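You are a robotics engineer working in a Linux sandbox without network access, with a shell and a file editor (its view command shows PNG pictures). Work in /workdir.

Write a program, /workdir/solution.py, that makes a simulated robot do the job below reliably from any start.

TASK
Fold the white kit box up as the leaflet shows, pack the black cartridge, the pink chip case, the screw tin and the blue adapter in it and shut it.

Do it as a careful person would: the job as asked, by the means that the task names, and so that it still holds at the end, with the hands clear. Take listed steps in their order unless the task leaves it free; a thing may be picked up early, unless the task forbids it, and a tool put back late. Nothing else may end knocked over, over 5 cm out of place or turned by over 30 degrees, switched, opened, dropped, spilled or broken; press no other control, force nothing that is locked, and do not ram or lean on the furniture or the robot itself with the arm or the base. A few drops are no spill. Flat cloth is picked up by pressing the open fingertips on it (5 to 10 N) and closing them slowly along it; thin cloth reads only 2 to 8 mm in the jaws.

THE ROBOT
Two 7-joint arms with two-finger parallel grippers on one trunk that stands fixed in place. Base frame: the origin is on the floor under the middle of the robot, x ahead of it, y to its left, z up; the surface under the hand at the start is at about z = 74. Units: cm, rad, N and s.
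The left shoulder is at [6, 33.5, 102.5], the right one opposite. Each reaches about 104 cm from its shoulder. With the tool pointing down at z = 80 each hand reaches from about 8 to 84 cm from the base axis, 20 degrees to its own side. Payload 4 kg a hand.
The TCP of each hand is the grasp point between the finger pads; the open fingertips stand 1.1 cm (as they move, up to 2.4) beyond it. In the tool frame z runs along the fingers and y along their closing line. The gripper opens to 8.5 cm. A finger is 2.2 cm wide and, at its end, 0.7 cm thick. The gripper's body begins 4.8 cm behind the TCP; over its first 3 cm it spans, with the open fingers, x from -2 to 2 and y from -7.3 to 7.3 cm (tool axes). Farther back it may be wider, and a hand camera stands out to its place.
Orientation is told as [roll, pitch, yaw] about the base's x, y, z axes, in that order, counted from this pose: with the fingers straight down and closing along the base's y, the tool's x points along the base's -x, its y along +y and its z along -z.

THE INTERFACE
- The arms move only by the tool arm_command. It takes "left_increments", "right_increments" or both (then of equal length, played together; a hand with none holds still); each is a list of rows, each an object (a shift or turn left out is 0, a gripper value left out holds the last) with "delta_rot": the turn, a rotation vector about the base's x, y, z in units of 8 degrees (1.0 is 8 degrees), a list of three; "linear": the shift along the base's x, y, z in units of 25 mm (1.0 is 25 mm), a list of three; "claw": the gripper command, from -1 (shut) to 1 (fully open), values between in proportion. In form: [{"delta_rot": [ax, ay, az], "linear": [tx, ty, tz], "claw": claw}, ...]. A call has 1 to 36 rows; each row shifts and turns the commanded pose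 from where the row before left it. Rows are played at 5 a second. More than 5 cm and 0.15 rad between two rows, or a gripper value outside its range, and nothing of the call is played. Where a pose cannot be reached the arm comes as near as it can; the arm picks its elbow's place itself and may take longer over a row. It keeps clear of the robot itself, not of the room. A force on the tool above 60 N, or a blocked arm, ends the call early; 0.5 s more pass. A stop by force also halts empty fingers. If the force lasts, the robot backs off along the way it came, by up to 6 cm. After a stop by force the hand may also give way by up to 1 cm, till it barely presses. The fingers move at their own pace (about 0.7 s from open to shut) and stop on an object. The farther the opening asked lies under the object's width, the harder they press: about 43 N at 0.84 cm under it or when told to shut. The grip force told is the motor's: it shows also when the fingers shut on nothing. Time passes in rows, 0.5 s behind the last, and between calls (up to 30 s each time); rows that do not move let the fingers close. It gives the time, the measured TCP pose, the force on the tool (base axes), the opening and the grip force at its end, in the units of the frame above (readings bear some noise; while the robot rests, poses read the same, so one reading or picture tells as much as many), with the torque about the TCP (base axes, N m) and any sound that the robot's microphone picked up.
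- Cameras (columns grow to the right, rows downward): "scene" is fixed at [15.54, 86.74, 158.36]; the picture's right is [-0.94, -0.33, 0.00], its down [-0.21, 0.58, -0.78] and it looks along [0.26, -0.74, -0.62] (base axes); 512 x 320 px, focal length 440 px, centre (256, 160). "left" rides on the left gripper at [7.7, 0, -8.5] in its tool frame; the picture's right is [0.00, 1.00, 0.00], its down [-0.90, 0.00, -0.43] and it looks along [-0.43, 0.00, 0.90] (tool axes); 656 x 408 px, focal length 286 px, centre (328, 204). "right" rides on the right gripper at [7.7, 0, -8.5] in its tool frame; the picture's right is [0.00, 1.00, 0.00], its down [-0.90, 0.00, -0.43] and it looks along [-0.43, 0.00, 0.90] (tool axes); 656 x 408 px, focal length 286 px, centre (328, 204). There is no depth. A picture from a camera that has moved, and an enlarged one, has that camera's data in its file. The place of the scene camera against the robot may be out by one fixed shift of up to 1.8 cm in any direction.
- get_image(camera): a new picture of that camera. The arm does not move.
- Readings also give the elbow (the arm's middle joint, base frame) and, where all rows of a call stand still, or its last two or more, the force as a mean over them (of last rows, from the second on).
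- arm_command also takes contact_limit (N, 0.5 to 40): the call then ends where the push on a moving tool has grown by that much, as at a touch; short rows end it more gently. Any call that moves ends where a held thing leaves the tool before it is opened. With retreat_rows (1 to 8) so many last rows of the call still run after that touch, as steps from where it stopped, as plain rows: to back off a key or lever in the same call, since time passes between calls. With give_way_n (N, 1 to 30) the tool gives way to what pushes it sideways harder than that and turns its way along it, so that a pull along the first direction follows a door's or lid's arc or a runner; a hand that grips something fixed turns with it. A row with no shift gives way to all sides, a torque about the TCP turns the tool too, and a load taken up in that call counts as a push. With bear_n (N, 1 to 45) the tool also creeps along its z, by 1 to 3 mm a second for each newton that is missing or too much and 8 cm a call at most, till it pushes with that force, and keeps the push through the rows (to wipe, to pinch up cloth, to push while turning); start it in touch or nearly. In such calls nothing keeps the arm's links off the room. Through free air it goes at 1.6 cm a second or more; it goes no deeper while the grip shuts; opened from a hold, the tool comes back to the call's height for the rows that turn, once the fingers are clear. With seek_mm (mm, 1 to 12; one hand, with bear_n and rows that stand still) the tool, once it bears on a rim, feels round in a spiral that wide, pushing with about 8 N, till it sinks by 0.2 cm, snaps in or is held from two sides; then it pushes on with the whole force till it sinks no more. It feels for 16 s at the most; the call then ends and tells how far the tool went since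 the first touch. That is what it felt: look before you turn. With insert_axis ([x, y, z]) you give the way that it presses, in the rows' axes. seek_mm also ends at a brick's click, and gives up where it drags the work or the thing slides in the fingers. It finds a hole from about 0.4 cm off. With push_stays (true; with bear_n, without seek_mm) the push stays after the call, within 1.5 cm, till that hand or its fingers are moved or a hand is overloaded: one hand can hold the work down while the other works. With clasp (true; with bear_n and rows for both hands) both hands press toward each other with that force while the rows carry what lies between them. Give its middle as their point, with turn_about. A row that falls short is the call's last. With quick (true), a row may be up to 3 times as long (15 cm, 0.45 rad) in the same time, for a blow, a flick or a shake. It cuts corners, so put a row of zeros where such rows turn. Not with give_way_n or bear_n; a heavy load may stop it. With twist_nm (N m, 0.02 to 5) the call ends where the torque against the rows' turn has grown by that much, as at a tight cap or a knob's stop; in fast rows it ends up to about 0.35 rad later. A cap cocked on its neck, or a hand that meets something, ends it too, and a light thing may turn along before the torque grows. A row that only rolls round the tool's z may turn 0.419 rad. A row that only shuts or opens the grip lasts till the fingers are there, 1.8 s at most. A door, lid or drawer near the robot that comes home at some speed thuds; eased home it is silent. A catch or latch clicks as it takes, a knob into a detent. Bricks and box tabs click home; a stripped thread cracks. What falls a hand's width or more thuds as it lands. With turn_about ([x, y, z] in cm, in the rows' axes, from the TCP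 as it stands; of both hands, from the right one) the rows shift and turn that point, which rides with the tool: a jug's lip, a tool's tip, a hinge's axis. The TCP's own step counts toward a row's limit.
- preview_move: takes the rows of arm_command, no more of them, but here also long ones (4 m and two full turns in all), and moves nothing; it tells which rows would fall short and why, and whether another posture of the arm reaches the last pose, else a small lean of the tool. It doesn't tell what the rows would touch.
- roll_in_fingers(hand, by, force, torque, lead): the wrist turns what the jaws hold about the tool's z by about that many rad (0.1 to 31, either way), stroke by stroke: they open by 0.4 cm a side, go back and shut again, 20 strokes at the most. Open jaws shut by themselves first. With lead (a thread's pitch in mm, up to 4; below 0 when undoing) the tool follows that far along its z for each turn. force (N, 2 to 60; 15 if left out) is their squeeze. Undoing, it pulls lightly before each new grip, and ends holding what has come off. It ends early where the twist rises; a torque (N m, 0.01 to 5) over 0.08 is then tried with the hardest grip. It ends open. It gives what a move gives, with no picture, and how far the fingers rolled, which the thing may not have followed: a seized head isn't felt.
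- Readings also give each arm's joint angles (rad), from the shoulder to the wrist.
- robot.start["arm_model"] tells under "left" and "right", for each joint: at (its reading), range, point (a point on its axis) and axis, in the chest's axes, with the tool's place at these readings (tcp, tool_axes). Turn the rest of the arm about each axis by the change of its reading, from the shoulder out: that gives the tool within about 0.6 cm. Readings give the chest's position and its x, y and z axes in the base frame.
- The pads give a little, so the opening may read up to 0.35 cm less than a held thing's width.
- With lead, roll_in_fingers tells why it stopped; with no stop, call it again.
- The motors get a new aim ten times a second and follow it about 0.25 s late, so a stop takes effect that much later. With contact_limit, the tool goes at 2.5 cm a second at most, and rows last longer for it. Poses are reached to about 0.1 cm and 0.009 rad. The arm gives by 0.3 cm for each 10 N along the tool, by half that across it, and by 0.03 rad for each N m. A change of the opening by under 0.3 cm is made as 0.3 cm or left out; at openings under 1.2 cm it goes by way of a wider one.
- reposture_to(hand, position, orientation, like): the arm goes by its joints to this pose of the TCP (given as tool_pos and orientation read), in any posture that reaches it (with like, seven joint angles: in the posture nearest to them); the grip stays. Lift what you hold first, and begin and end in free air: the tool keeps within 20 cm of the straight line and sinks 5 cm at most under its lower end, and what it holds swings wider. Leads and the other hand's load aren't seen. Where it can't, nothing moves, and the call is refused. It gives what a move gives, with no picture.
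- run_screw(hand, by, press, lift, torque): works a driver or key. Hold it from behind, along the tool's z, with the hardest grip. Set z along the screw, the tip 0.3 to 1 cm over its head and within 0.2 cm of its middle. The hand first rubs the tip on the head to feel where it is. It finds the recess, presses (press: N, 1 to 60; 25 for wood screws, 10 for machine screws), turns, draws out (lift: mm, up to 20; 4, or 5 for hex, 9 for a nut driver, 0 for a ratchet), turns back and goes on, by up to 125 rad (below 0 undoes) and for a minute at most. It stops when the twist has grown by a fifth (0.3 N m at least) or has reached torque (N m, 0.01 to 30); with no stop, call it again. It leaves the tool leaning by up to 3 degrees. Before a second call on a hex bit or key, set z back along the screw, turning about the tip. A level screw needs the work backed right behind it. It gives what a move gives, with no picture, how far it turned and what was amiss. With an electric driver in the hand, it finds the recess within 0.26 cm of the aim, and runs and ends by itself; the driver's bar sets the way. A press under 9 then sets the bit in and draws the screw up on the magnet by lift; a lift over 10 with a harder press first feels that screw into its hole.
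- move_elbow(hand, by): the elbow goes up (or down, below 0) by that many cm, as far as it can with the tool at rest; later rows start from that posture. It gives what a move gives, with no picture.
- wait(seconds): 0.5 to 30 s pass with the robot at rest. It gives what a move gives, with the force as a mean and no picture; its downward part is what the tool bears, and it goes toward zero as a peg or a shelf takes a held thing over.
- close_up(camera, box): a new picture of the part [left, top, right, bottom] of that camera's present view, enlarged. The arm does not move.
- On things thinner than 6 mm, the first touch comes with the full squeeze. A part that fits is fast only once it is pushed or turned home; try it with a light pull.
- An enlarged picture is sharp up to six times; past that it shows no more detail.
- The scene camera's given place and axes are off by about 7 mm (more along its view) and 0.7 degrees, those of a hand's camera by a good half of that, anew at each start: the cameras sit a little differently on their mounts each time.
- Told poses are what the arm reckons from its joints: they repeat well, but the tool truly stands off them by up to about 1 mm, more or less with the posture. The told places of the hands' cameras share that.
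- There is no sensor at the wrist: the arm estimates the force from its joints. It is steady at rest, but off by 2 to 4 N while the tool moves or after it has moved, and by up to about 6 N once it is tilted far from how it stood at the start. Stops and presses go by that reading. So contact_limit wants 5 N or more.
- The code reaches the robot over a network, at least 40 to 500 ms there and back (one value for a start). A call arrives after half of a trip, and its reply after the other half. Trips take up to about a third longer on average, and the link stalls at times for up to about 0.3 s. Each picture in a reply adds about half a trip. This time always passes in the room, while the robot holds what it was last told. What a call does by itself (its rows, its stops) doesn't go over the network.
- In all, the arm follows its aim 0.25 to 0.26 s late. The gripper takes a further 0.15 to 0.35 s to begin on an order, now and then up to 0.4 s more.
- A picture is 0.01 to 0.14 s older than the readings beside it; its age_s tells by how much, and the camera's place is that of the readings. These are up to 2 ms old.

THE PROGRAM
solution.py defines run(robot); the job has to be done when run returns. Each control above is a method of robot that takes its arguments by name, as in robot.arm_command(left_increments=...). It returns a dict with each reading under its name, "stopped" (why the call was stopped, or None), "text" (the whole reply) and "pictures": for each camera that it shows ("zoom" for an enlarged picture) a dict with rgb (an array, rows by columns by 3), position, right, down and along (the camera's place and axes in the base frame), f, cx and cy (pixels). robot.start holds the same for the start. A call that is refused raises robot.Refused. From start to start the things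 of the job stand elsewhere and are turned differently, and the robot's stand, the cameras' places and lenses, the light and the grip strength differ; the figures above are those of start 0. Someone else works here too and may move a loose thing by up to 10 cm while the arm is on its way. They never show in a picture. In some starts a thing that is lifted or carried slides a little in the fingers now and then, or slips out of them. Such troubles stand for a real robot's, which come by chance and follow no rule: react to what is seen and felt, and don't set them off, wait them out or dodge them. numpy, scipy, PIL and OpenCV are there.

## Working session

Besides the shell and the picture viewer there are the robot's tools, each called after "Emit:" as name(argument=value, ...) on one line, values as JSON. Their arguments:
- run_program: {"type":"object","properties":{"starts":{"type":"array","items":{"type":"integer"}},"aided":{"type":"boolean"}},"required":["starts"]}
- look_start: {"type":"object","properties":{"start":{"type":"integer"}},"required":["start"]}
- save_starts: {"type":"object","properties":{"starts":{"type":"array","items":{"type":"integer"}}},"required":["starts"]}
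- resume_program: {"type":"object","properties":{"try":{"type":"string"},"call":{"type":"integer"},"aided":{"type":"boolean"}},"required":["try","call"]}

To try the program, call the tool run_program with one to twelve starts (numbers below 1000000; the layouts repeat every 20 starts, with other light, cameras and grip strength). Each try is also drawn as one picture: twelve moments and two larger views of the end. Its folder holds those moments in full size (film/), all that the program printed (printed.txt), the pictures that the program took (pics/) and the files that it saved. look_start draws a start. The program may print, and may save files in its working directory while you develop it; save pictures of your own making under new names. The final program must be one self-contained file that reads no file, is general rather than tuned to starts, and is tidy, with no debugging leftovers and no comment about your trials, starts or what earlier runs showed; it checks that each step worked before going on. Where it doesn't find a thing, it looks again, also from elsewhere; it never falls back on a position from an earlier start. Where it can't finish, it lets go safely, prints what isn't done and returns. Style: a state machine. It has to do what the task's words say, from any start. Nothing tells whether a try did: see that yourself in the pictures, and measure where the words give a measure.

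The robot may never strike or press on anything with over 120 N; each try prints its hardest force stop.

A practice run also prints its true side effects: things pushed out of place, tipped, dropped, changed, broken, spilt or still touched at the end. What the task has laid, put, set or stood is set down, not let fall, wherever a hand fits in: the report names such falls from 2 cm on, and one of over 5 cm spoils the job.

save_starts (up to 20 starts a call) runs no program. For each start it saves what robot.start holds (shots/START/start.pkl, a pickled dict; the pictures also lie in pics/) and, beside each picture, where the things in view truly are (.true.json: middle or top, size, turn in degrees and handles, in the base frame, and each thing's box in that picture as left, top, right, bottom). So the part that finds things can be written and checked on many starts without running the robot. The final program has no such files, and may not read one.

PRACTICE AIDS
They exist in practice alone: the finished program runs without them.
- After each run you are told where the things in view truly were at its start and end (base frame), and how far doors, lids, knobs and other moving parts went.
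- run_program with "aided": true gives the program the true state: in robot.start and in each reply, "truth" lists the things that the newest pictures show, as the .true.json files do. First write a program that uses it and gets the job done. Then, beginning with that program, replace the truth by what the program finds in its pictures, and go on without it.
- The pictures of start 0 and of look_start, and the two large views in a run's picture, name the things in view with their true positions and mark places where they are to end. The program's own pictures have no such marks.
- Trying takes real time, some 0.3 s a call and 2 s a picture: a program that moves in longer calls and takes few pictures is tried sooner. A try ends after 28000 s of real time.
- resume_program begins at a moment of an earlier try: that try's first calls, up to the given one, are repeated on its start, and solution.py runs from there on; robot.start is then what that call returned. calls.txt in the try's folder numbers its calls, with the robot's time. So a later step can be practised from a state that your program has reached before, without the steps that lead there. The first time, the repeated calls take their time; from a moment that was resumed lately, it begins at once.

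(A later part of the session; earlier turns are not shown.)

```bash
cd /workdir; cat src/5_plan.py src/dev.py
```

```text
# ------------------------------------------------------------------------------------ planning

HOVER = 12.0            # fingertips travel at this height while the lid is down
HIGH_HOVER = 22.0       # and at this one while it is up
ARM_ROOM = 12.0         # between the middle lines of the two arms
SWING_LEAN, PRESS_LEAN = -20.0, -30.0   # keep a hand that works on a wing clear of the flap

# A job for both hands on one line: the line's origin (u, v) and direction in the box frame, then pairs of
# poses (distance along the line, height, lean, distance to its left, turn) of the pushing hand and of the holding one.
LINES = {'front wall': ((0, 0, 180), [((18.7, HOVER, 0), (-4.6, HOVER, 0)), ((19.5, 0, 0), (-4.6, 0, 20)),
                                      ((12, 5, 0), (-4.6, 0, 20)), ((3.2, 2, 0), (-4.6, 0, 20)),
                                      ((7, HOVER, 0), (-4.6, HOVER, 20))]),
         'lid flap': ((FLAP_U, 0, 0), [((5.6, HOVER, 0), (-9.6, HOVER, 0)), ((5.8, 0, 0), (-9.6, 0, 20)),
                                       ((0, 2, 0), (-9.6, 0, 20))]),
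         'lid': ((0, 0, 0), [((31, HOVER, 0), (-8, HOVER, 0)), ((31, 0, 0), (-7.8, 4, 30)), ((15.5, 2, 35), (-7.8, 4, 30)),
                             ((15.3, 12, 25), (-7.8, 4, 30))]),
         'shutting': ((0, 0, 0), [((18, HIGH_HOVER, 0), (-9, HIGH_HOVER, 0)), ((15.4, 4, 35), (-7.8, 4, 30)),
                                  ((7.5, 5, 10), (-7, 5, 0))])}
for _side in HANDS:
    _foot = (0, SIDE[_side] * FLOOR_V, SIDE[_side] * 90)
    LINES[_side + ' side'] = (_foot, [((6.5, HOVER, 0), (-9.3, HOVER, 0)), ((6.6, 0, 0), (-9.2, 0, 25)),
                                      ((-1.5, 2, 0), (-9.2, 0, 25))])
    LINES[_side + ' ears'] = (_foot, [((4.1, HOVER, 0), (-9.3, HOVER, 0))] + [
        ((along, z, 8, end * across), (-9.2, 0, 25)) for end in (1, -1)
        for along, z, across in ((3.4, 8, 10.3), (1, 1.4, 11.4), (-3.9, 1.4, 8))])
    LINES[_side + ' lid wing'] = (_foot, [((2, HIGH_HOVER, 0, -11 * SIDE[_side], 180), (-9.3, HIGH_HOVER, 0))] + [
        ((along, 13, SWING_LEAN if turn > 0 else PRESS_LEAN, -u * SIDE[_side], 180 + turn * SIDE[_side]), (-9.2, 0, 25))
        for along, u, turn in ((4, 11, -20), (2, 10, 12), (1.3, 8.7, 44), (0.2, 8, 76), (-1.2, 8, 108))])
TRAY_LINES = ('left ears', 'right ears', 'front wall')
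LID_LINES = ('lid flap', 'lid', 'packing', 'shutting')
WING_LINES = ('left lid wing', 'right lid wing', 'packing')
GATES = [(-2.5, 14.5), (-2.5, -14.5), (-13.0, 0.0)]     # where a part may be lifted to go over a wall

# Areas are lists of rectangles (u from, u to, half width).
TRAY_AREA = [(-11, 13, 10.3)]
LID_AREA = [(12, 25, 12.5), (25, 29.5, 8.5)]
BLANK_AREA = [(-17.5, 13, 13.5)] + LID_AREA
SIDE_FINGER_AREA = [(-1.8, 1.8, 16.6)]
FRONT_FINGER_AREA = [(-20.3, -16, 2)]
LID_FINGER_AREA = [(5, 15, 12.5), (29, 33, 2.2)]
HAND_AREA = [(-6, 1, 18), (29, 36, 4)]      # to be kept clear of things that are not the job's


def line_pose(box_pose, line, along, z, lean=0.0, across=0.0, facing=0.0):
    """The pose of a shut hand on a line, its camera standing out along it (or back, with facing 180)."""
    box_pose = np.asarray(box_pose, float)
    point = placed(box_pose, placed(line, (along, across, z)))
    azimuth = box_pose[..., 2] + line[2] + facing
    return np.concatenate([point, np.stack([azimuth, lean + 0 * azimuth, 0 * azimuth], -1)], -1)


def footprint(box):
    return TRAY_AREA + LID_AREA * int(box.lid_down()) if box.front_locked() else BLANK_AREA


def area_points(area, spacing=2.0):
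    grids = [np.meshgrid(np.linspace(first, last, int((last - first) / spacing) + 2),
                         np.linspace(-half, half, int(2 * half / spacing) + 2)) for first, last, half in area]
    return np.concatenate([np.stack(grid, -1).reshape(-1, 2) for grid in grids])


def area_distance(area, points):
    """From points (u, v) to the nearest of an area's rectangles."""
    u, v = points[..., 0], np.abs(points[..., 1])
    return np.min([np.hypot(np.maximum(np.maximum(first - u, u - last), 0), np.maximum(v - half, 0))
                   for first, last, half in area], 0)


def part_outline(name, pose):
    """Points round a part's top; its pose's turn is the direction of its length."""
    width, size, height = PARTS[name][0]
    ring = heading(np.arange(0, 361, 45.0))
    if name != ROUND_PART:
        ring = np.round(ring)
    return placed(pose, along_path(np.c_[ring * [size / 2, width / 2], np.full(9, height)], 1.0))


def clearance(poses, points, held=0.0):
    """Least room between these points and an upright hand that comes down into each of these poses.

    `held` is the length of a part between the fingers.
    """
    poses = np.atleast_2d(poses)[:, None]
    x, y = np.moveaxis(local(poses[..., [0, 1, 3]], points), -1, 0)
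    y, half, rise = np.abs(y), poses[..., 5] / 2, points[:, 2] - poses[..., 2]
    # from which height on, x from and to, half width
    solids = [(-0.1, -FINGER, FINGER, half + 1.3), (2.8, -2, 2, half + 2.3), (5.5, -2, 2, 7.3), (10, -5.3, 10.3, 4.6)]
    solids += [(-0.7, -held / 2, held / 2, half + 0.45)] * (held > 0)
    room = [np.where(rise > z, np.maximum(np.maximum(first - x, x - last), y - wide), 99) for z, first, last, wide in solids]
    return np.min(room, (0, 2))


def upright_grips(name, part, for_packing):
    """For each way to take a part: the width gripped, and the hand's pose with its fingers wide open and less so."""
    for offset in range(0, 360, 30 if name == ROUND_PART else 180 if for_packing else 90):
        width = PARTS[name][0][offset // 90 % 2]
        yield width, [np.r_[part[:2], GRIP_HEIGHT, part[2] + offset, 0, width + spare] for spare in (2.2, 1.3)]


def follow_part(grip, name, part):
    """A planned grip, moved to where the part is now seen."""
    turn = 0 if name == ROUND_PART else wrap(part[2] - grip[3], 90)
    return altered(grip, x=part[0], y=part[1], azimuth=grip[3] + turn)


class Planner:
    """Chooses hands, grips, ways and places by what the arms can reach and by what stands about."""

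    def __init__(self, arms, box, parts, table):
        self.arms, self.box, self.parts, self.table = arms, box, parts, table

    def effort(self, box_pose, name):
        """How awkward a job is with the left hand pushing, and with the right."""
        if name == 'packing':
            poses = np.array([line_pose(box_pose, (*slot, 180), 0, 6) for _, slot in PARTS.values()])
            return np.array([sum(self.arms.strain(hand, poses).max(0) for hand in HANDS)] * 2)
        line, pairs = LINES[name]
        costs = []
        for pusher in HANDS:
            holder = OTHER[pusher]
            poses = {pusher: np.array([line_pose(box_pose, line, *key) for key, _ in pairs]),
                     holder: np.array([line_pose(box_pose, line, *key, facing=180) for _, key in pairs])}
            crossing = (wrist_of(poses['right'][1]) - wrist_of(poses['left'][1]))[..., 1]
            costs.append(sum(self.arms.strain(hand, poses[hand]).max(0) for hand in HANDS)
                         + 2 * np.maximum(ARM_ROOM - room_between(poses).min(0), 0)
                         + 0.2 * np.maximum(40 - roll_room(pusher, poses[pusher]).min(0), 0) * ('wing' in name)
                         + 0.2 * np.maximum(crossing - 4, 0) + 0.002 * crossing)
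        return np.array(costs)

    def pusher(self, name):
        return HANDS[self.effort(self.box.pose, name).argmin()]

    def awkwardness(self, hand, poses):
        return np.max(self.arms.strain(hand, poses) + 0.05 * np.maximum(35 - roll_room(hand, poses), 0))

    def in_the_way(self, name, goal, finger_area):
        """Whether a loose part lies where the box slides to its goal, or where the fingers then work."""
        box, outline = self.box, part_outline(name, self.parts[name])

        def touches(area, pose):
            return area_distance(area, local(pose[..., None, :], outline)).min(-1) < 0.1
        slides = length(goal - box.pose) > 0
        passed = [touches(footprint(box), box.pose + share * (goal - box.pose)) & slides for share in (0.25, 0.5, 0.75, 1)]
        worked_on = [touches(finger_area, goal)] if finger_area else []
        return np.any(passed + worked_on, 0) & (not box.holds(self.parts[name]))

    def blocking(self, goal, finger_area):
        return [name for name in self.parts if self.in_the_way(name, goal, finger_area)]

    def hemmed_in(self):
        """The loose parts that the box leaves a hand no room to take."""
        points = placed(self.box.pose, self.box.points())
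        return [name for name, part in self.parts.items() if not self.box.holds(part)
                and clearance([grips[-1] for _, grips in upright_grips(name, part, False)], points).max() < 0.3]

    def lies_badly(self, name):
        """Whether a part has to be laid elsewhere before it can be taken in the way that packing needs."""
        for_packing, anyhow = (self.grip(name, self.gates(), packing)[0] for packing in (True, False))
        return for_packing > max(anyhow + 1, 4)

    def box_pose(self, lines, finger_area, shunned=()):
        """The nearest pose of the box in which these lines are in easy reach and have room, away from `shunned` parts."""
        box = self.box
        if not shunned and all(self.effort(box.pose, name).min() < 1 for name in lines):
            return box.pose
        steps = np.meshgrid(np.arange(-21, 12.1, 1.5), np.arange(-22, 22.1, 2.0), np.arange(-84, 84.1, 7.0))
        steps = np.stack(steps, -1).reshape(-1, 3)
        goals = box.pose + steps
        stays = length(steps) == 0
        cost = 0.1 * length(steps[:, :2]) + 0.04 * np.abs(steps[:, 2]) - stays
        cost += 3 * sum(np.maximum(self.effort(goals, name).min(0) - 0.5 - 0.5 * stays, 0) for name in lines)
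        feet = box.points()
        feet = feet[feet[:, 2] < 0.5][::6, :2]
        cost += 5 * np.maximum(self.table.front - placed(goals[:, None], feet)[..., 0].min(1), 0) * ~stays
        cost += sum((20.0 if name in shunned else 4.0) * self.in_the_way(name, goals, finger_area) for name in self.parts)
        cost += sum(10 * np.maximum(7.5 - area_distance(TRAY_AREA, local(goals, self.parts[name])), 0) for name in shunned)
        best = np.union1d(np.argsort(cost)[:1500], np.flatnonzero(stays))
        covered = [(goals[best], footprint(box) + HAND_AREA[:1 + box.lid_down()] * int(box.front_locked())),
                   (box.pose + steps[best] / 2, footprint(box))]
        cost = cost[best] + sum(0.7 * self.table.taken(placed(poses[:, None], area_points(area))).sum(1)
                                for poses, area in covered)
        cost, best = np.sort(cost)[:40], best[np.argsort(cost)[:40]]
        cost += [self.awkwardness(*self.slide(goal)[:2]) for goal in goals[best]] * ~stays[best]
        return goals[best[cost.argmin()]]

    def slide(self, goal):
        """The hand that takes the box by a wall, its poses on the way to the goal, and its opening when shut."""
        if self.box.front_locked():
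            walls, gap = [(FRONT_RIM[0], 0, 90)], 0.85
        else:
            standing = [side for side in HANDS if self.box.angle[side + ' side'] > 70] or HANDS
            walls, gap = [(0, SIDE[side] * FLOOR_V, 0) for side in standing], 0.1
        poses = np.linspace(self.box.pose, goal, 6)
        options = [(hand, line_pose(poses, wall, 0, 2.6, facing=facing))
                   for hand, wall, facing in product(HANDS, walls, (0, 180))]
        hand, path = min(options, key=lambda option: self.awkwardness(*option) - 0.002 * SIDE[option[0]] * option[1][0, 1])
        path[:, 5] = 3.8
        return hand, path, gap

    def obstacles(self, name):
        """Points on all that stands near a part or the box, but for that part."""
        box, things = self.box, self.table.things
        near = np.minimum(length(things[:, :2] - self.parts[name][:2]), length(things[:, :2] - box.pose[:2])) < 25
        return np.concatenate([placed(box.pose, box.points()), things[near]]
                              + [part_outline(other, part) for other, part in self.parts.items() if other != name])

    def way(self, name, hand, grip, goals, points):
        """The best way for a held part, low over the table and between these points, to one of the goals: (cost, poses)."""
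        (u, v), pose = local(self.box.pose, grip), self.box.pose
        back = 36 if self.box.lid_down() else 21
        front = -14 if self.box.front_locked() else -23
        detours = [[]] + [detour for side in (1, -1) for detour in (
            [(u, 15 * side)], [(u, 20 * side)], [(back, 19 * side)], [(front, 15 * side)],
            [(back, v), (back, 19 * side)], [(front, v), (front, 15 * side)])]
        options = []
        for goal, detour, lift in product(goals, detours, (1.0, 2.7)):
            corners = [grip[:2]] + [placed(pose, corner) for corner in detour] + [goal]
            way = np.array([altered(grip, x=x, y=y, z=grip[2] + lift) for x, y in corners])
            distance = length(np.diff(corners, axis=0)).sum()
            options.append((self.awkwardness(hand, way) + 0.02 * distance + 0.2 * (lift - 1), way))
        best = np.inf, None
        for cost, way in sorted(options, key=lambda option: option[0]):
            if cost < best[0]:
                cost += 5 * max(0.8 - clearance(along_path(way, 2)[1:], points, PARTS[name][0][1]).min(), 0)
                best = min(best, (cost, way), key=lambda option: option[0])
        return best

    def gates(self):
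        return placed(self.box.pose, GATES)

    def grip(self, name, goals, for_packing):
        """The best way to take a part that is to go to one of these goals: (cost, hand, pose, width gripped)."""
        box, part, points = self.box, self.parts[name], self.obstacles(name)
        options = []
        for width, grips in upright_grips(name, part, for_packing):
            rooms = np.minimum(clearance(grips, points), 0.6)
            for hand, lean in product(HANDS, (0,) if for_packing else (0, -15, -30, 15)):
                grip = grips[rooms.argmax()] + [0, 0, FINGER * abs(sin(lean)), 0, lean, 0]
                cost = 10 * (0.6 - rooms.max()) + 0.1 * abs(lean) + 0.02 * max(SIDE[hand] * (box.pose[1] - part[1]), 0)
                cost += for_packing * (self.awkwardness(hand, line_pose(box.pose, (*PARTS[name][1], 180), 0, 6))
                                       + 0.001 * abs(wrap(grip[3] - box.pose[2] - 180)))
                options.append((cost, self.awkwardness(hand, grip), hand, grip, width))
        best = np.inf,
        for cost, least, hand, grip, width in sorted(options, key=lambda option: option[0] + option[1])[:10]:
            if cost + least < best[0]:
                cost += self.way(name, hand, altered(grip, gap=width - 0.9), goals, points)[0]
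                best = min(best, (cost, hand, grip, width), key=lambda option: option[0])
        return best

    def slot(self, name):
        """The part's place in the box: its own, or the nearest one with room if that is taken."""
        (width, size, _), slot = PARTS[name]
        pose = self.box.pose
        spots = slot + np.stack(np.meshgrid(np.arange(-7, 7.1, 0.25), np.arange(-8, 8.1, 0.25)), -1).reshape(-1, 2)
        spots = spots[(np.abs(spots[:, 0] - 0.3) + size / 2 < 6.2) & (np.abs(spots[:, 1]) + width / 2 < 5.6)]
        poses = np.c_[placed(pose, spots), np.tile([GRIP_HEIGHT + CARD, pose[2] + 180, 0, width], (len(spots), 1))]
        others = [part_outline(other, part) for other, part in self.parts.items() if other != name]
        room = clearance(poses, np.concatenate(others), size) if others else 1
        return poses[np.argmin(length(spots - slot) + 10 * np.maximum(0.6 - room, 0)), :2]

    def parking(self, name, goal):
        """The nearest free spot for a part, clear of the work that is still to come with the box at this goal."""
        box, part = self.box, self.parts[name]
        offsets = np.stack(np.meshgrid(*[np.arange(-30, 30.1, 1.0)] * 2), -1).reshape(-1, 2)
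        spots = part[:2] + offsets
        fingers = LID_FINGER_AREA + (SIDE_FINGER_AREA + FRONT_FINGER_AREA) * (not box.front_locked())
        room = [area_distance(footprint(box), local(pose, spots)) for pose in np.linspace(box.pose, goal, 5)]
        room += [area_distance(fingers, local(goal, spots)), spots[:, 0] - self.table.front + 1]
        room += [length(spots - pose[:2]) - 5 for other, pose in self.parts.items() if other != name]
        cost = length(offsets) + 30 * np.maximum(4.5 - np.min(room, 0), 0)
        cost += 10 * self.table.taken(spots[:, None] + area_points([(-4, 4, 4)])).sum(1)
        cost += 20 * (local(goal, spots)[:, 1] * local(box.pose, part)[1] < 0)
        cost += 10 * np.min([self.arms.strain(hand, np.c_[spots + [2, 0], np.zeros((len(spots), 4))]) for hand in HANDS], 0)
        return spots[cost.argmin()]


# ---------------- dev logging
import pickle, time
TRUTH = {}; LOG = []; DEV = {'n': 0, 'last': {}, 'verbose': VERBOSE}
AB = {'left side':'SL','right side':'SR','left front ear':'fl','right front ear':'fr','left back ear':'bl','right back ear':'br','front wall':'F','wall top':'T','inner wall':'I','back wall':'B','lid':'L','left lid wing':'wl','right lid wing':'wr','lid flap':'fp'}
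def take_truth(r):
    for t in r.get('truth') or []:
        TRUTH[t['name'].replace('white kit box', '').strip() or 'box'] = t
def changes(key='last'):
    last = DEV.setdefault(key, {}); o = ''
    for n, a in AB.items():
        if n in TRUTH and abs(TRUTH[n]['now'] - last.get(n, 0)) > 1.5:
            last[n] = TRUTH[n]['now']; o += f' {a}={last[n]:.0f}'
    for n in ['box'] + list(PARTS):
        if n in TRUTH:
            t = TRUTH[n]; q = np.r_[t['centre'], t['yaw'] / 5, t.get('tilt', 0) / 5]
            if n not in last or np.abs(q - last[n]).max() > 0.35:
                last[n] = q; o += f" {n.split()[0]}({q[0]:.1f} {q[1]:.1f} {q[2]-74:.1f} y{wrap(t['yaw']+90):.0f}" + (f" t{t['tilt']}" if t.get('tilt') else '') + ')'
    return o
def note(*a): DEV['file'].write(' '.join(map(str, a)) + '\n'); DEV['file'].flush()
class Spy:
    def __init__(s, robot):
        s.r = robot; s.Refused = robot.Refused; s.start = robot.start
        if 'left_tool_pos' not in s.start: s.start = robot.wait(seconds=0.5)
        take_truth(robot.start); s.keep('start', s.start, {})
    def keep(s, name, r, k):
        e = {a: b for a, b in r.items() if a not in ('pictures', 'arm_model')}
        e.update(wall=time.time(), call=DEV['n'], what=name, state=DEV.get('state'), pictures={c: {a: b for a, b in p.items() if a != 'rgb'} for c, p in r.get('pictures', {}).items()})
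        LOG.append(e)
    def __getattr__(s, name):
        def f(**k):
            DEV['n'] += 1
            r = getattr(s.r, name)(**k); take_truth(r); s.keep(name, r, k)
            if name == 'arm_command':
                o = f"#{DEV['n']}"; job = DEV.get('job'); P = job.box.pose if job and job.box.pose is not None else np.zeros(3)
                for h in HANDS:
                    if h + '_increments' in k:
                        ax = Rotation.from_euler('xyz', r[h + '_orientation']).as_matrix() @ TOOL_DOWN
                        p = np.array(r[h + '_tool_pos']) + ax[:, 2] * tip_beyond_tcp(r[h + '_grip_width']); q = local(P, p); F = local(P * [0, 0, 1], r[h + '_force'])
                        o += f" {h[0].upper()}[{q[0]:.1f} {q[1]:.1f} {p[2]-74:.2f}|{F[0]:.0f} {F[1]:.0f} {r[h + '_force'][2]:.0f}" + (f"|w{r[h + '_grip_width']} {r[h + '_grip_force']:.0f}N" if r[h + '_grip_width'] > .05 else '') + (f"|j7 {np.degrees(r[h + '_joint angles'][6]):.0f}" if p[2] > 84 else '') + ']'
                ex = [l for l in r['text'].split('\n') if l and not l.startswith(('clock', 'left_', 'right_', 'chest', 'left joints', 'right joints', 'stops so far', 'truth'))]
                note(o, changes(), *(['  !', str(ex)[:300]] if ex else []))
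            elif (c := changes()): note(f"#{DEV['n']} {name}", c)
            return r
        return f
def spy_eyes(job):
    eyes = job.eyes
    def report(tag, t0):
        b = job.box
        if b.pose is None: return note('   ~', tag, 'no box')
        o = f"   ~{tag} #{DEV['n']} {time.process_time()-t0:.1f}s q{DEV.get('q', 0):.2f} box({b.pose[0]:.1f} {b.pose[1]:.1f} {wrap(b.pose[2]):.1f})"
        last = DEV.setdefault('est', {})
        for n, a in AB.items():
            if abs(b.angle[n] - last.get(n, 0)) > 1.5:
                last[n] = b.angle[n]; o += f' {a}={b.angle[n]:.0f}' + (f"/{TRUTH[n]['now']:.0f}" if n in TRUTH else '')
        for n, p in job.parts.items():
            if n in eyes.in_sight:
                if n in TRUTH:
                    e = length(p[:2] - TRUTH[n]['centre'][:2]); a = 0 if n == ROUND_PART else wrap(p[2] - TRUTH[n]['yaw'] - 90, 180)
                    if e > 0.45 or abs(a) > 6: o += f" BAD {n.split()[0]} {e:.2f} {a:.0f}"
                if n not in last or length(p[:2] - last[n]) > 0.5:
                    last[n] = p[:2].copy(); o += f" {n.split()[0]}({p[0]:.1f} {p[1]:.1f} {p[2]:.0f})"
        o += ' sight ' + ''.join(n[:2] + ',' for n in PARTS if n in eyes.in_sight)
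        note(o)
    def wrapf(name):
        f = getattr(eyes, name)
        def g(*a, **k):
            t0 = time.process_time()
            LOG.append({'what': 'eyes.' + name, 'call': DEV['n'], 'args': a, 'pose': None if job.box.pose is None else job.box.pose.copy(), 'angle': dict(job.box.angle),
                        'parts': {n: p.copy() for n, p in job.parts.items()}, 'mounts': {h: m.copy() for h, m in eyes.mounts.items()}, 'wood': dict(eyes.wood)})
            try: return f(*a, **k)
            finally: report(name, t0)
        setattr(eyes, name, g)
    wrapf('look'); wrapf('survey')
    adopt, slid = eyes.adopt, eyes.has_slid
    def adopt2(match):
        DEV['q'] = match.quality(3); return adopt(match)
    def slid2(hand, name, before):
        now = eyes.hold_picture(hand, name)
        l = cv2.matchTemplate(now, before[76:-76, 26:-26], cv2.TM_CCOEFF_NORMED)
        note('   ~slid', np.array(np.unravel_index(l.argmax(), l.shape)) - [76, 26], f'{l.max():.2f} {l[68:-68, 18:-18].max():.2f}')
        return l[68:-68, 18:-18].max() < max(l.max() - 0.15, 0.55)
    eyes.adopt = adopt2; eyes.has_slid = slid2
def run(robot):
    DEV['file'] = open('log.txt', 'w')
    job = DEV['job'] = Job(Spy(robot))
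    spy_eyes(job)
    def wrapped(name, f):
        def g():
            DEV['state'] = name
            if name != 'decide': note(f"== {name} {job.subject if isinstance(job.subject, str) else np.round(job.subject, 1) if isinstance(job.subject, np.ndarray) else job.subject and job.subject[0]} #{DEV['n']} t={job.arms.reading['clock']:.0f}")
            if STOP and STOP(job, name): raise SystemExit
            try: return f()
            except Trouble as t: note('!! ', t); raise
            finally:
                if name != 'decide' and VERBOSE: print(f"#{DEV['n']} {name}:{changes('state')}" if False else f"#{DEV['n']} {name}:{changes('st')}")
        return g
    job.states = {n: wrapped(n, f) for n, f in job.states.items()}
    try: job.run()
    except SystemExit: pass
    finally:
        pickle.dump(LOG, open('log.pkl', 'wb')); print('calls', DEV['n'], 'clock', job.arms.reading['clock'])
```

```bash
cd /workdir; cat src/6_stance.py
```

```text
# ------------------------------------------------------------------------------------- folding

def rim(size, angle):
    """(along, z) of a panel's outer face, `size` from its crease, at this angle."""
    return size * heading(angle) + CARD / 2 * heading(angle - 90) + [0, CARD / 2]


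class Stance:
    """Both hands, shut, on a line across a crease: one pushes from outside, one holds the box.

    A hand is led by the lower edge of the face that it turns to the other hand, through points
    (distance along the line, height, lean, distance to the left of the line).
    """

    def __init__(self, arms, box, name, pusher):
        self.arms, self.box, self.name, self.line = arms, box, name, LINES[name][0]
        self.pusher, self.holder = pusher, OTHER[pusher]
        self.frame = box.pose.copy()
        self.shift = self.table = 0.0       # what the pusher has felt of the true edge and table
        self.ground = 0.0                   # the height to which it has to be sent to touch the table
        self.above = self.hold = self.idle = None

    @property
    def outward(self):
        return np.r_[heading(self.frame[2] + self.line[2]), 0]

    def pose(self, hand, along, z, lean=0.0, across=0.0):
        sign = 1 if hand == self.pusher else -1
        z = max(z - FINGER * sin(lean), FINGER * abs(sin(lean)) + min(z, -0.03)) + self.ground * (sign > 0)
        return line_pose(self.frame, self.line, along + self.shift + sign * FINGER * cos(lean), z, lean, across,
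                         90 - 90 * sign)

    def lead(self, hand, points, step=0.6, dwell=0.0, touch=None):
        if self.arms.move({hand: [self.pose(hand, *point) for point in points]}, step, dwell, touch):
            raise Trouble('a finger has caught on the box')

    def push(self, points, counter=0.0, step=0.6, dwell=0.0):
        """Lead the pusher, while the holder bears `counter` cm against it to keep the box in place."""
        holds = [self.hold + np.r_[amount * self.outward, 0, 0, 0] for amount in np.broadcast_to(counter, len(points))]
        self.arms.move({self.pusher: [self.pose(self.pusher, *point) for point in points], self.holder: holds}, step, dwell)

    def lag(self):
        """How far the pusher is kept outside the place that it was sent to."""
        return (self.arms.tip(self.pusher) - self.arms.pose[self.pusher][:3]) @ self.outward

    def rise(self):
        return self.arms.tip(self.pusher)[2] - self.table

    def span(self):
        return (self.arms.tip(self.pusher) - self.arms.tip(self.holder)) @ self.outward

    def load(self, hand):
        return self.arms.force(hand) - self.idle[hand]

    def approach(self, pusher_at, holder_at, height=HOVER):
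        self.hover(self.pose(self.pusher, pusher_at, height), self.pose(self.holder, holder_at, height), height)

    def hover(self, pusher_pose, holder_pose, height):
        self.above = {self.pusher: pusher_pose, self.holder: holder_pose}
        self.arms.travel(self.above, height, np.mean([pose[1] for pose in self.above.values()]))

    def withdraw(self, height):
        """Go back up to where the hands came from, and open the fingers so that the cameras see between them."""
        self.arms.lift(HOVER)
        paths = {hand: [within_reach(hand, altered(pose, z=height, gap=FULL_GAP))] for hand, pose in self.above.items()}
        self.arms.move(paths, dwell=0.8, exact=False)

    def descend(self, pusher_point, holder_point):
        """Come down to these points, in the box's frame as it has last been seen."""
        self.frame = self.box.pose.copy()
        self.come_down(self.pose(self.pusher, *pusher_point), self.pose(self.holder, *holder_point))

    def come_down(self, pusher_pose, holder_pose):
        goals = {self.pusher: pusher_pose, self.holder: holder_pose}
        self.arms.move({hand: [altered(goal, z=goal[2] + 4)] for hand, goal in goals.items()})
        self.arms.lower(goals, touch=14)
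        self.idle = {hand: self.arms.force(hand) for hand in HANDS}

    def bear_down(self, force, pusher_at=None):
        """Press the box onto the table with the holder; the pusher feels for the table meanwhile."""
        now = self.arms.pose[self.holder]
        touching = CARD + FINGER * sin(now[4])
        self.hold = altered(now, z=touching - force / 19)
        paths = {self.holder: [self.hold]}
        if pusher_at is not None:
            paths[self.pusher] = [self.pose(self.pusher, pusher_at, -0.4)]
        self.arms.move(paths, step=0.5, dwell=0.4)
        felt = self.load(self.holder)[2]
        if felt < 0.4 * force:
            raise Trouble('the holding hand does not bear on the box')
        self.hold[2] = touching - force / 19 * np.clip(force / felt, 0.75, 1.5)
        if pusher_at is not None:
            self.table = self.ground = min(self.arms.tip(self.pusher)[2], 0.05)
            if self.arms.tip(self.pusher)[2] > 0.3:
                raise Trouble('the pushing hand stands on something')

    def skim(self, along):
        """Slide the pusher to this place, and send it lower until it does touch the table there."""
        for _ in range(4):
            self.push([(along, 0)], step=0.4, dwell=0.2)
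            if self.rise() < 0.05 or self.ground < -0.5:
                return
            self.ground -= min(self.rise(), 0.25)

    def feel_edge(self, edge):
        """Slide the pusher against the blank's edge and take over where it really is."""
        for depth in (0.7, 1.3):
            self.skim(edge + 0.6)
            self.push([(edge - depth, 0)], 0.4, step=0.4, dwell=0.2)
            if self.lag() > 0.35:
                self.shift += self.lag() - depth
                return
        raise Trouble('the edge of the blank is not where it was seen')

    def lift_edge(self, crease, size, angle, dwell, eased=1.5):
        """Press against the edge of a flat panel and take it up by friction, pressing harder each time that it slips.

        `eased` is how far the pusher is sent past the edge once that is off the table. Returns the
        span of the hands while the panel lay flat.
        """
        self.feel_edge(crease + size)
        angles = np.linspace(0, angle, 9)[1:]
        sink = 0.2 + 2 * np.clip(self.rise(), 0, 0.25)      # in some postures the tip rides up under load
        for more in (0.0, 0.25, 0.5):
            if sink + more > 0.35:
                self.push([(crease + size + 0.5, 0), (crease + size + 0.4, -0.2)], step=0.4, dwell=0.2)
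            self.push([(crease + size - 1.5 - more, -sink - more)], 0.55 * (1.5 + more), step=0.4, dwell=0.2)
            flat = self.span()
            depths = np.interp(angles, [3, 10], [1.5 + more, eased + more])
            self.push([rim(size, a) + [crease - depth, -0.05] for a, depth in zip(angles, depths)], 0.5 * depths,
                      step=0.5, dwell=dwell)
            if self.lag() > 0.2:
                return flat
            self.let_down(crease, size, angle)
        raise Trouble('the edge of the blank slips off the finger')

    def let_down(self, crease, size, angle):
        """Let a lifted edge spring back, and wait outside it."""
        self.push([rim(size, 0.8 * angle) + [crease + 0.2, 0], rim(size, 0.4 * angle) + [crease + 1.1, 0],
                   (crease + size + 1.1, 0)], step=0.9)

    def fold_side(self):
        """Fold a side up from its present angle, and so far over that it springs back to its place."""
        size, angle, over = SIDE_HEIGHT, self.box.angle[self.name], 157
        if angle < 12:
            self.lift_edge(0, size, 40, 0.8)
            self.let_down(0, size, 40)
            angle = 16
        low = size * sin(16)
        angles = np.linspace(min(angle, 85), 90, 8)
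        firm = np.interp(angles, [30, 70], [1.0, 0.4])
        start = rim(size, angles[0]) - [0, low]
        self.push([start + [0.6, 0]] + [rim(size, a) - [f, low] for a, f in zip(angles, firm)], np.r_[0, firm / 2])
        self.push([rim(size - low, a) for a in np.linspace(100, over, 6)], dwell=4.0)
        self.push([rim(size - low, a) for a in np.linspace(over, 100, 4)] + [(2.8, size - 0.7), (2.8, 8)], step=1.2)

    def fold_ear(self, end, side_angle):
        """Swing in the ear at one end (1 or -1) of a standing side."""
        def behind(angle, height=1.45):
            reach, normal = np.interp(angle, [60, 130], [4.3, 3.7]), np.abs(heading(angle))
            clear = CARD / 2 + max(normal @ [FINGER, 0.65], normal @ [0.72, 1.25])
            along = 1.3 * cos(side_angle) - reach * sin(angle) + clear * cos(angle)
            return along - FINGER, height, 8, end * (EAR_U + reach * cos(angle) + clear * sin(angle))
        self.push([behind(-25, 8), behind(-25, 8), behind(-25, 2)], step=3.5)
        self.push([behind(a) for a in np.linspace(0, 147, 11)], step=1.3, dwell=2.4)
        self.push([behind(a) for a in np.linspace(125, 50, 4)] + [behind(50, 8)], step=2.2)

    def crease_wall_top(self):
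        """Lift the front edge, then push it in by a measured way: any less breaks no crease, any more the wrong one."""
        size = WALL + WALL_TOP + INNER_WALL
        flat = self.lift_edge(FLOOR_U, size, 24, 0.2, eased=1.0)
        for _ in range(9):
            if flat - self.span() > 1.28:
                break
            self.arms.move({self.pusher: [self.arms.pose[self.pusher] - np.r_[0.15 * self.outward, 0, 0, 0]]}, dwell=0.4)
        self.let_down(FLOOR_U, size, 24)

    def curl_front_wall(self):
        """Raise the front wall, with its inner half curled over ahead of it."""
        edge = FLOOR_U + WALL + WALL_TOP + INNER_WALL
        self.push([(edge, 0), (edge - 0.8, 0)], [0, 0.4], step=0.4, dwell=0.2)
        # For each leg: the depth of the push, and keys of front wall's angle, curl and reach on the inner wall.
        legs = [(0.85, [(0, 20, 2.0), (0, 30, 2.4), (0, 40, 2.6), (0, 50, 2.7)]),
                (0.7, [(2, 60, 2.6), (4, 70, 2.6), (8, 78, 2.6)]),
                (0.5, [(15, 80, 2.5), (25, 82, 2.5), (35, 84, 2.5)]),
                (0.2, [(45, 85, 2.6), (55, 87, 2.6), (65, 89, 2.6), (74, 92, 2.6)])]
        for depth, keys in legs:
            self.push([np.array(curl_point(*key)) - [depth, 0] for key in keys], 0.7 * (depth - 0.2), dwell=0.2)

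    def right_front_wall(self):
        """Stand up a curled front wall that has sprung back, and slide over its top."""
        self.push([(12, 2.6), (9, 3.4), (7.4, 3.9)], 0.2, dwell=0.2)
        self.push([(7.3, 4.5), (6.9, 4.85), (5.9, 4.9)], 0.2, step=0.3, dwell=0.2)

    def lock_front_wall(self):
        """Turn the inner wall down over the ears and draw it forward until its tabs snap in."""
        def draw(points, counter, step, dwell):
            self.push([(along - 2 * FINGER, z, -lean) for along, z, lean in points], -counter, step, dwell)
        self.push([(5.0, 5.2)], step=0.5)
        draw([(7.2, 4.3, 0)], 0, 0.5, 0.4)
        draw([(7.2, 4.45, 0), (4.7, 4.4, 0), (4.3, 3.2, 0), (4.4, 2.0, 0)], 0.1, 0.6, 0.2)
        self.hold[2] -= 0.45
        draw([(4.9, 1.1, 0), (5.4, 0.7, 0)], 0.6, 0.5, 0.8)
        draw([(6.2, 0.65, 4)], 0.9, 0.3, 0.6)
        clicks, ground = self.arms.clicks, self.ground
        for more in (0.0, 0.4, 0.8):
            for along, counter in ((7.0, 1.2), (7.8, 1.5), (8.4, 1.7), (9.0, 1.85)):
                draw([(along + more, 0.65, 8)], counter + more / 3, 0.3, 0.6)
                self.ground = ground - 0.6 * max(self.arms.tip(self.pusher)[2] - self.arms.pose[self.pusher][2], 0)
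            self.ground = ground
            draw([(5.5, 0.7, 8)], 0.3, 0.5, 0.2)
            if self.arms.clicks >= clicks + 2:
                break
        self.hold[2] += 0.45
        draw([(5.0, 7.0, 0), (8.1, 5.5, 0)], 0.3, 1.0, 0.2)
        draw([(8.1, 3.8, 0)], 0.3, 0.3, 0.6)
        draw([(8.1, 8.0, 0)], 0.0, 1.0, 0.0)

    def brace(self):
        """Set the holder on the front wall's rim, so that the tray neither slides nor tips."""
        self.lead(self.holder, [(-6.85, 4.95, 30), (-6.35, 3.95, 30)], step=0.5, dwell=0.4)
        if self.load(self.holder)[2] < 8:
            raise Trouble('the bracing hand has missed the front wall')

    def release_brace(self):
        self.lead(self.holder, [(-7.25, 5.15, 30), (-8.5, 7.0, 25), (-11.5, 8.0, 5)], step=1.0)

    def behind_lid(self, points, step=0.6, dwell=0.0, touch=None):
        """Lead the pusher through pairs of (u, z) and lean."""
        self.lead(self.pusher, [(*point, lean) for point, lean in points], step, dwell, touch)

    def tilt_lid(self, lid, flap):
        """Swing the lid up by the flap's edge, from these present angles, and let it come back: it then stays half open."""
        def edge(slope, bend, depth=0.3):
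            back = min(0.15 * slope, 7.5)
            return flap_edge(back, slope - back, bend) - low * heading(max(slope + bend, 90)) - [depth, 0], 0
        low = min(flap_edge(0, lid, flap)[1] - 0.05, 1.7)
        slopes = np.linspace(lid, 86, 13)
        bends = np.maximum(np.interp(slopes, [12, 45], [52, 28]), flap)
        bending = [edge(lid, bend) for bend in np.linspace(flap, bends[0], 4)]
        self.behind_lid([edge(lid, flap, -1.2)] + bending, 0.4, 0.2, touch=20)
        self.behind_lid(list(map(edge, slopes, bends)), 0.8, 1.0, touch=20)
        self.behind_lid([edge(slope, bends[-1], 0) for slope in np.linspace(80, 36, 6)] + [edge(32, bends[-1], -0.8)], 1.0)

    def raise_lid(self):
        """Push the half-open lid up and slide down its back to the table."""
        def corner(slope, lean):
            return lid_point(0.1 * slope, 0.9 * slope, LID + 0.15) - 1.7 * heading(90 - lean), lean
        self.behind_lid([corner(30, 17)], 1.0, touch=15)
        on_face = [(lid_point(8, lid, 12), 35) for lid in (62, 69)]
        self.behind_lid([corner(42, 18), corner(52, 22), corner(60, 28)] + on_face, 1.0, 0.2)
        self.behind_lid([(lid_point(back, 76 - back, reach), 35) for back, reach in ((6, 9), (4, 6), (2, 3))], 1.0, touch=25)
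        self.behind_lid([((12.5, 0), 32), ((12.1, 0), 22)], 0.4)

    def lift_back_wall(self):
        """Take the lid's foot up by friction and let it come back: there is then room under it for the fingertip."""
        def foot(back, depth):
            return lid_point(back, 90 - back, 0.35) - [depth, 0], 22
        self.behind_lid([((11.0, 0), 22)], 0.4, 0.4)
        self.behind_lid([foot(15, 0.8), foot(25, 0.7), foot(35, 0.55), foot(46, 0.45)], 0.3, 1.6)
        self.behind_lid([foot(36, -0.1), foot(24, -0.8), ((12.3, 0), 22)], 0.5, 0.2)

    def raise_back_wall(self):
        """Stand the back wall up, with the finger's face under the corner between it and the lid."""
        def under(back, depth, lean):
            return lid_point(back, 0, 0) - 1.05 * heading(90 - lean) - [depth, 0], lean
        self.behind_lid([((10.7, 0), 22), under(32, 0.6, 24)], 0.3, 0.2)
        self.behind_lid([under(45, 0.6, 26), under(60, 0.6, 26), under(75, 0.45, 20), under(90, 0.36, 10)], dwell=3.0)
        self.behind_lid([(lid_point(70, 0, -0.8), 20), (lid_point(50, 0, -0.8), 35), ((16, 4), 35), ((17, 12), 20)], 1.0)

    def bring_lid_over(self, back, lid):
        """Push the lid over next to its crease until the back wall stands, and bear on that corner."""
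        self.behind_lid([(lid_point(back, lid, 1) + [2, 0.3], 35), (lid_point(back, lid + 6, 1), 35)], 0.8)
        keys = ((55, 48, 0.3, 35), (62, 48, 0.3, 32), (70, 48, 0.3, 30), (80, 52, 0.4, 30), (90, 52, 0.4, 30))
        self.behind_lid([(lid_point(wall, max(bend, lid), 1) - [depth, 0], lean)
                         for wall, bend, depth, lean in keys if wall > back], dwell=0.4)
        self.behind_lid([(lid_point(90, 60, 1.6) - [0.3, 0], 30)], 0.3, 0.4)
        self.roll_lid(60)

    def roll_lid(self, lid, ahead=0.5):
        """Tilt the pusher, whose end lies flat across the lid's crease, and with it the lid."""
        self.behind_lid([(lid_point(90, lid, 1.6) - [ahead, 1.25], 90 - lid)], 0.4, 0.4)

    def tuck_flap(self, rest):
        """With the holder, bend the flap in by its edge; rubbing along that edge lets the lid slide down."""
        tips = [flap_edge(90, 72, flap) for flap in np.linspace(rest, 106, 7)]
        points = [(u + CARD / 2, max(z - 1.4, FRONT_RIM[1] + 0.35)) for u, z in tips]
        self.lead(self.holder, [np.add(points[0], [-1.5, 0])] + points, 0.5, 0.2)
        self.roll_lid(83, 0.75)
        u, z = points[-1]
        self.lead(self.holder, [(u, z, 0, 2.0), (u - 0.3, z, 0, -1.0), (-7.5, 5.4, 0, -1.0), (-8, 9, 10)], 0.5)

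    def press_lid(self):
        """Press the lid home with the holder, which then is the last to let go of it."""
        self.lead(self.holder, [(-3.5, 9, 10), (-3.5, 6, 10), (-3.5, 4.5, 10)], dwell=2.0)
        self.arms.lift(HOVER, [self.pusher])
        self.lead(self.holder, [(-3.5, 7, 10), (-6, HOVER, 10)], dwell=2.0)


class WingStance(Stance):
    """The holder bears on the box's floor, and the other hand takes a wing of the standing lid between its fingers."""

    GRIP = 9.4      # how far from the lid's crease a wing is taken

    def on_lid(self, reach):
        """(u, z) in the middle of the lid's card, `reach` from its crease, as the lid has last been seen."""
        back, lid = self.box.angle['back wall'], self.box.angle['lid']
        return lid_point(back, lid, reach) - CARD / 2 * heading(back + lid - 90)

    def at_wing(self, u, z, angle, reach, gap, lean=SWING_LEAN):
        """The pose with a finger on each side of a wing that stands at this angle, `reach` from its crease at (u, z)."""
        side = np.sign(self.line[2])
        line = u, side * LID_V, side * (90 + angle)
        return altered(line_pose(self.box.pose, line, reach, z, lean, facing=180), gap=gap)

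    def approach_wing(self):
        u, _ = self.on_lid(self.GRIP)
        self.hover(self.at_wing(u, HIGH_HOVER, 0, 3.0, 5.0, lean=0), self.pose(self.holder, -8.2, HIGH_HOVER), HIGH_HOVER)

    def descend_to_wing(self):
        self.frame = self.box.pose.copy()
        u, z = self.on_lid(self.GRIP)
        self.come_down(self.at_wing(u, z + 5, 0, 3.0, 5.0), self.pose(self.holder, -8.2, 1.8, 25))

    def swing_wing(self):
        """Pinch the wing and turn it in, as far as the inner finger has room."""
        arms, hand, rest = self.arms, self.pusher, self.box.angle[self.name]
        (upright, _), (u, z) = self.on_lid(0), self.on_lid(self.GRIP)
        arms.lower({hand: self.at_wing(u, z, rest, 2.4, 5.0)})
        arms.move({hand: [self.at_wing(upright, z, rest, 2.4, 5.0)]})
        arms.set_gap(hand, 3.5)
        arms.set_gap(hand, 0.1)
        arms.move({hand: [self.at_wing(upright, z, angle, 2.4, 0.1) for angle in np.linspace(rest, 108, 12)]}, dwell=3.0)
        arms.move({hand: [self.at_wing(upright, z, angle, 2.4, 0.1) for angle in np.linspace(100, 66, 5)]})
        arms.set_gap(hand, 2.8)
        arms.move({hand: [self.at_wing(upright, z + 4, 66, 6.0, 2.8)]}, step=1.0)

    def press_wing(self):
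        """Slide the open fingers over the lid's edge and its half-folded wing, and press the two together."""
        def go(ahead, angle, reach, gap, dwell=0.0):
            pose = self.at_wing(u - ahead, z, angle, reach, gap, PRESS_LEAN)
            for _ in range(4):      # the robot stops each time that the card slides on the pads
                with suppress(Slip):
                    return self.arms.move({self.pusher: [pose]}, 0.5, dwell)
        u, z = self.on_lid(self.GRIP)
        self.arms.move({self.pusher: [self.at_wing(u - 1.5, z + 4, 0, 6.5, 3.6),
                                      self.at_wing(u - 1.0, z, -20, 5.0, 3.6, PRESS_LEAN)]})
        go(0.7, -20, 2.2, 3.6)
        go(0.9, -20, 0.8, 3.6)
        go(1.3, -20, 0.3, 2.7, dwell=0.6)
        go(1.4, -15, -0.5, 2.7)
        go(1.3, 0, -2.2, 2.7)
        go(0.8, 0, -2.2, 1.25, dwell=4.0)
        go(1.3, 0, -2.2, 2.8, dwell=0.4)
        go(2.0, 0, -2.2, 5.2, dwell=0.6)
        go(2.0, 0, 3.5, 5.2)
```

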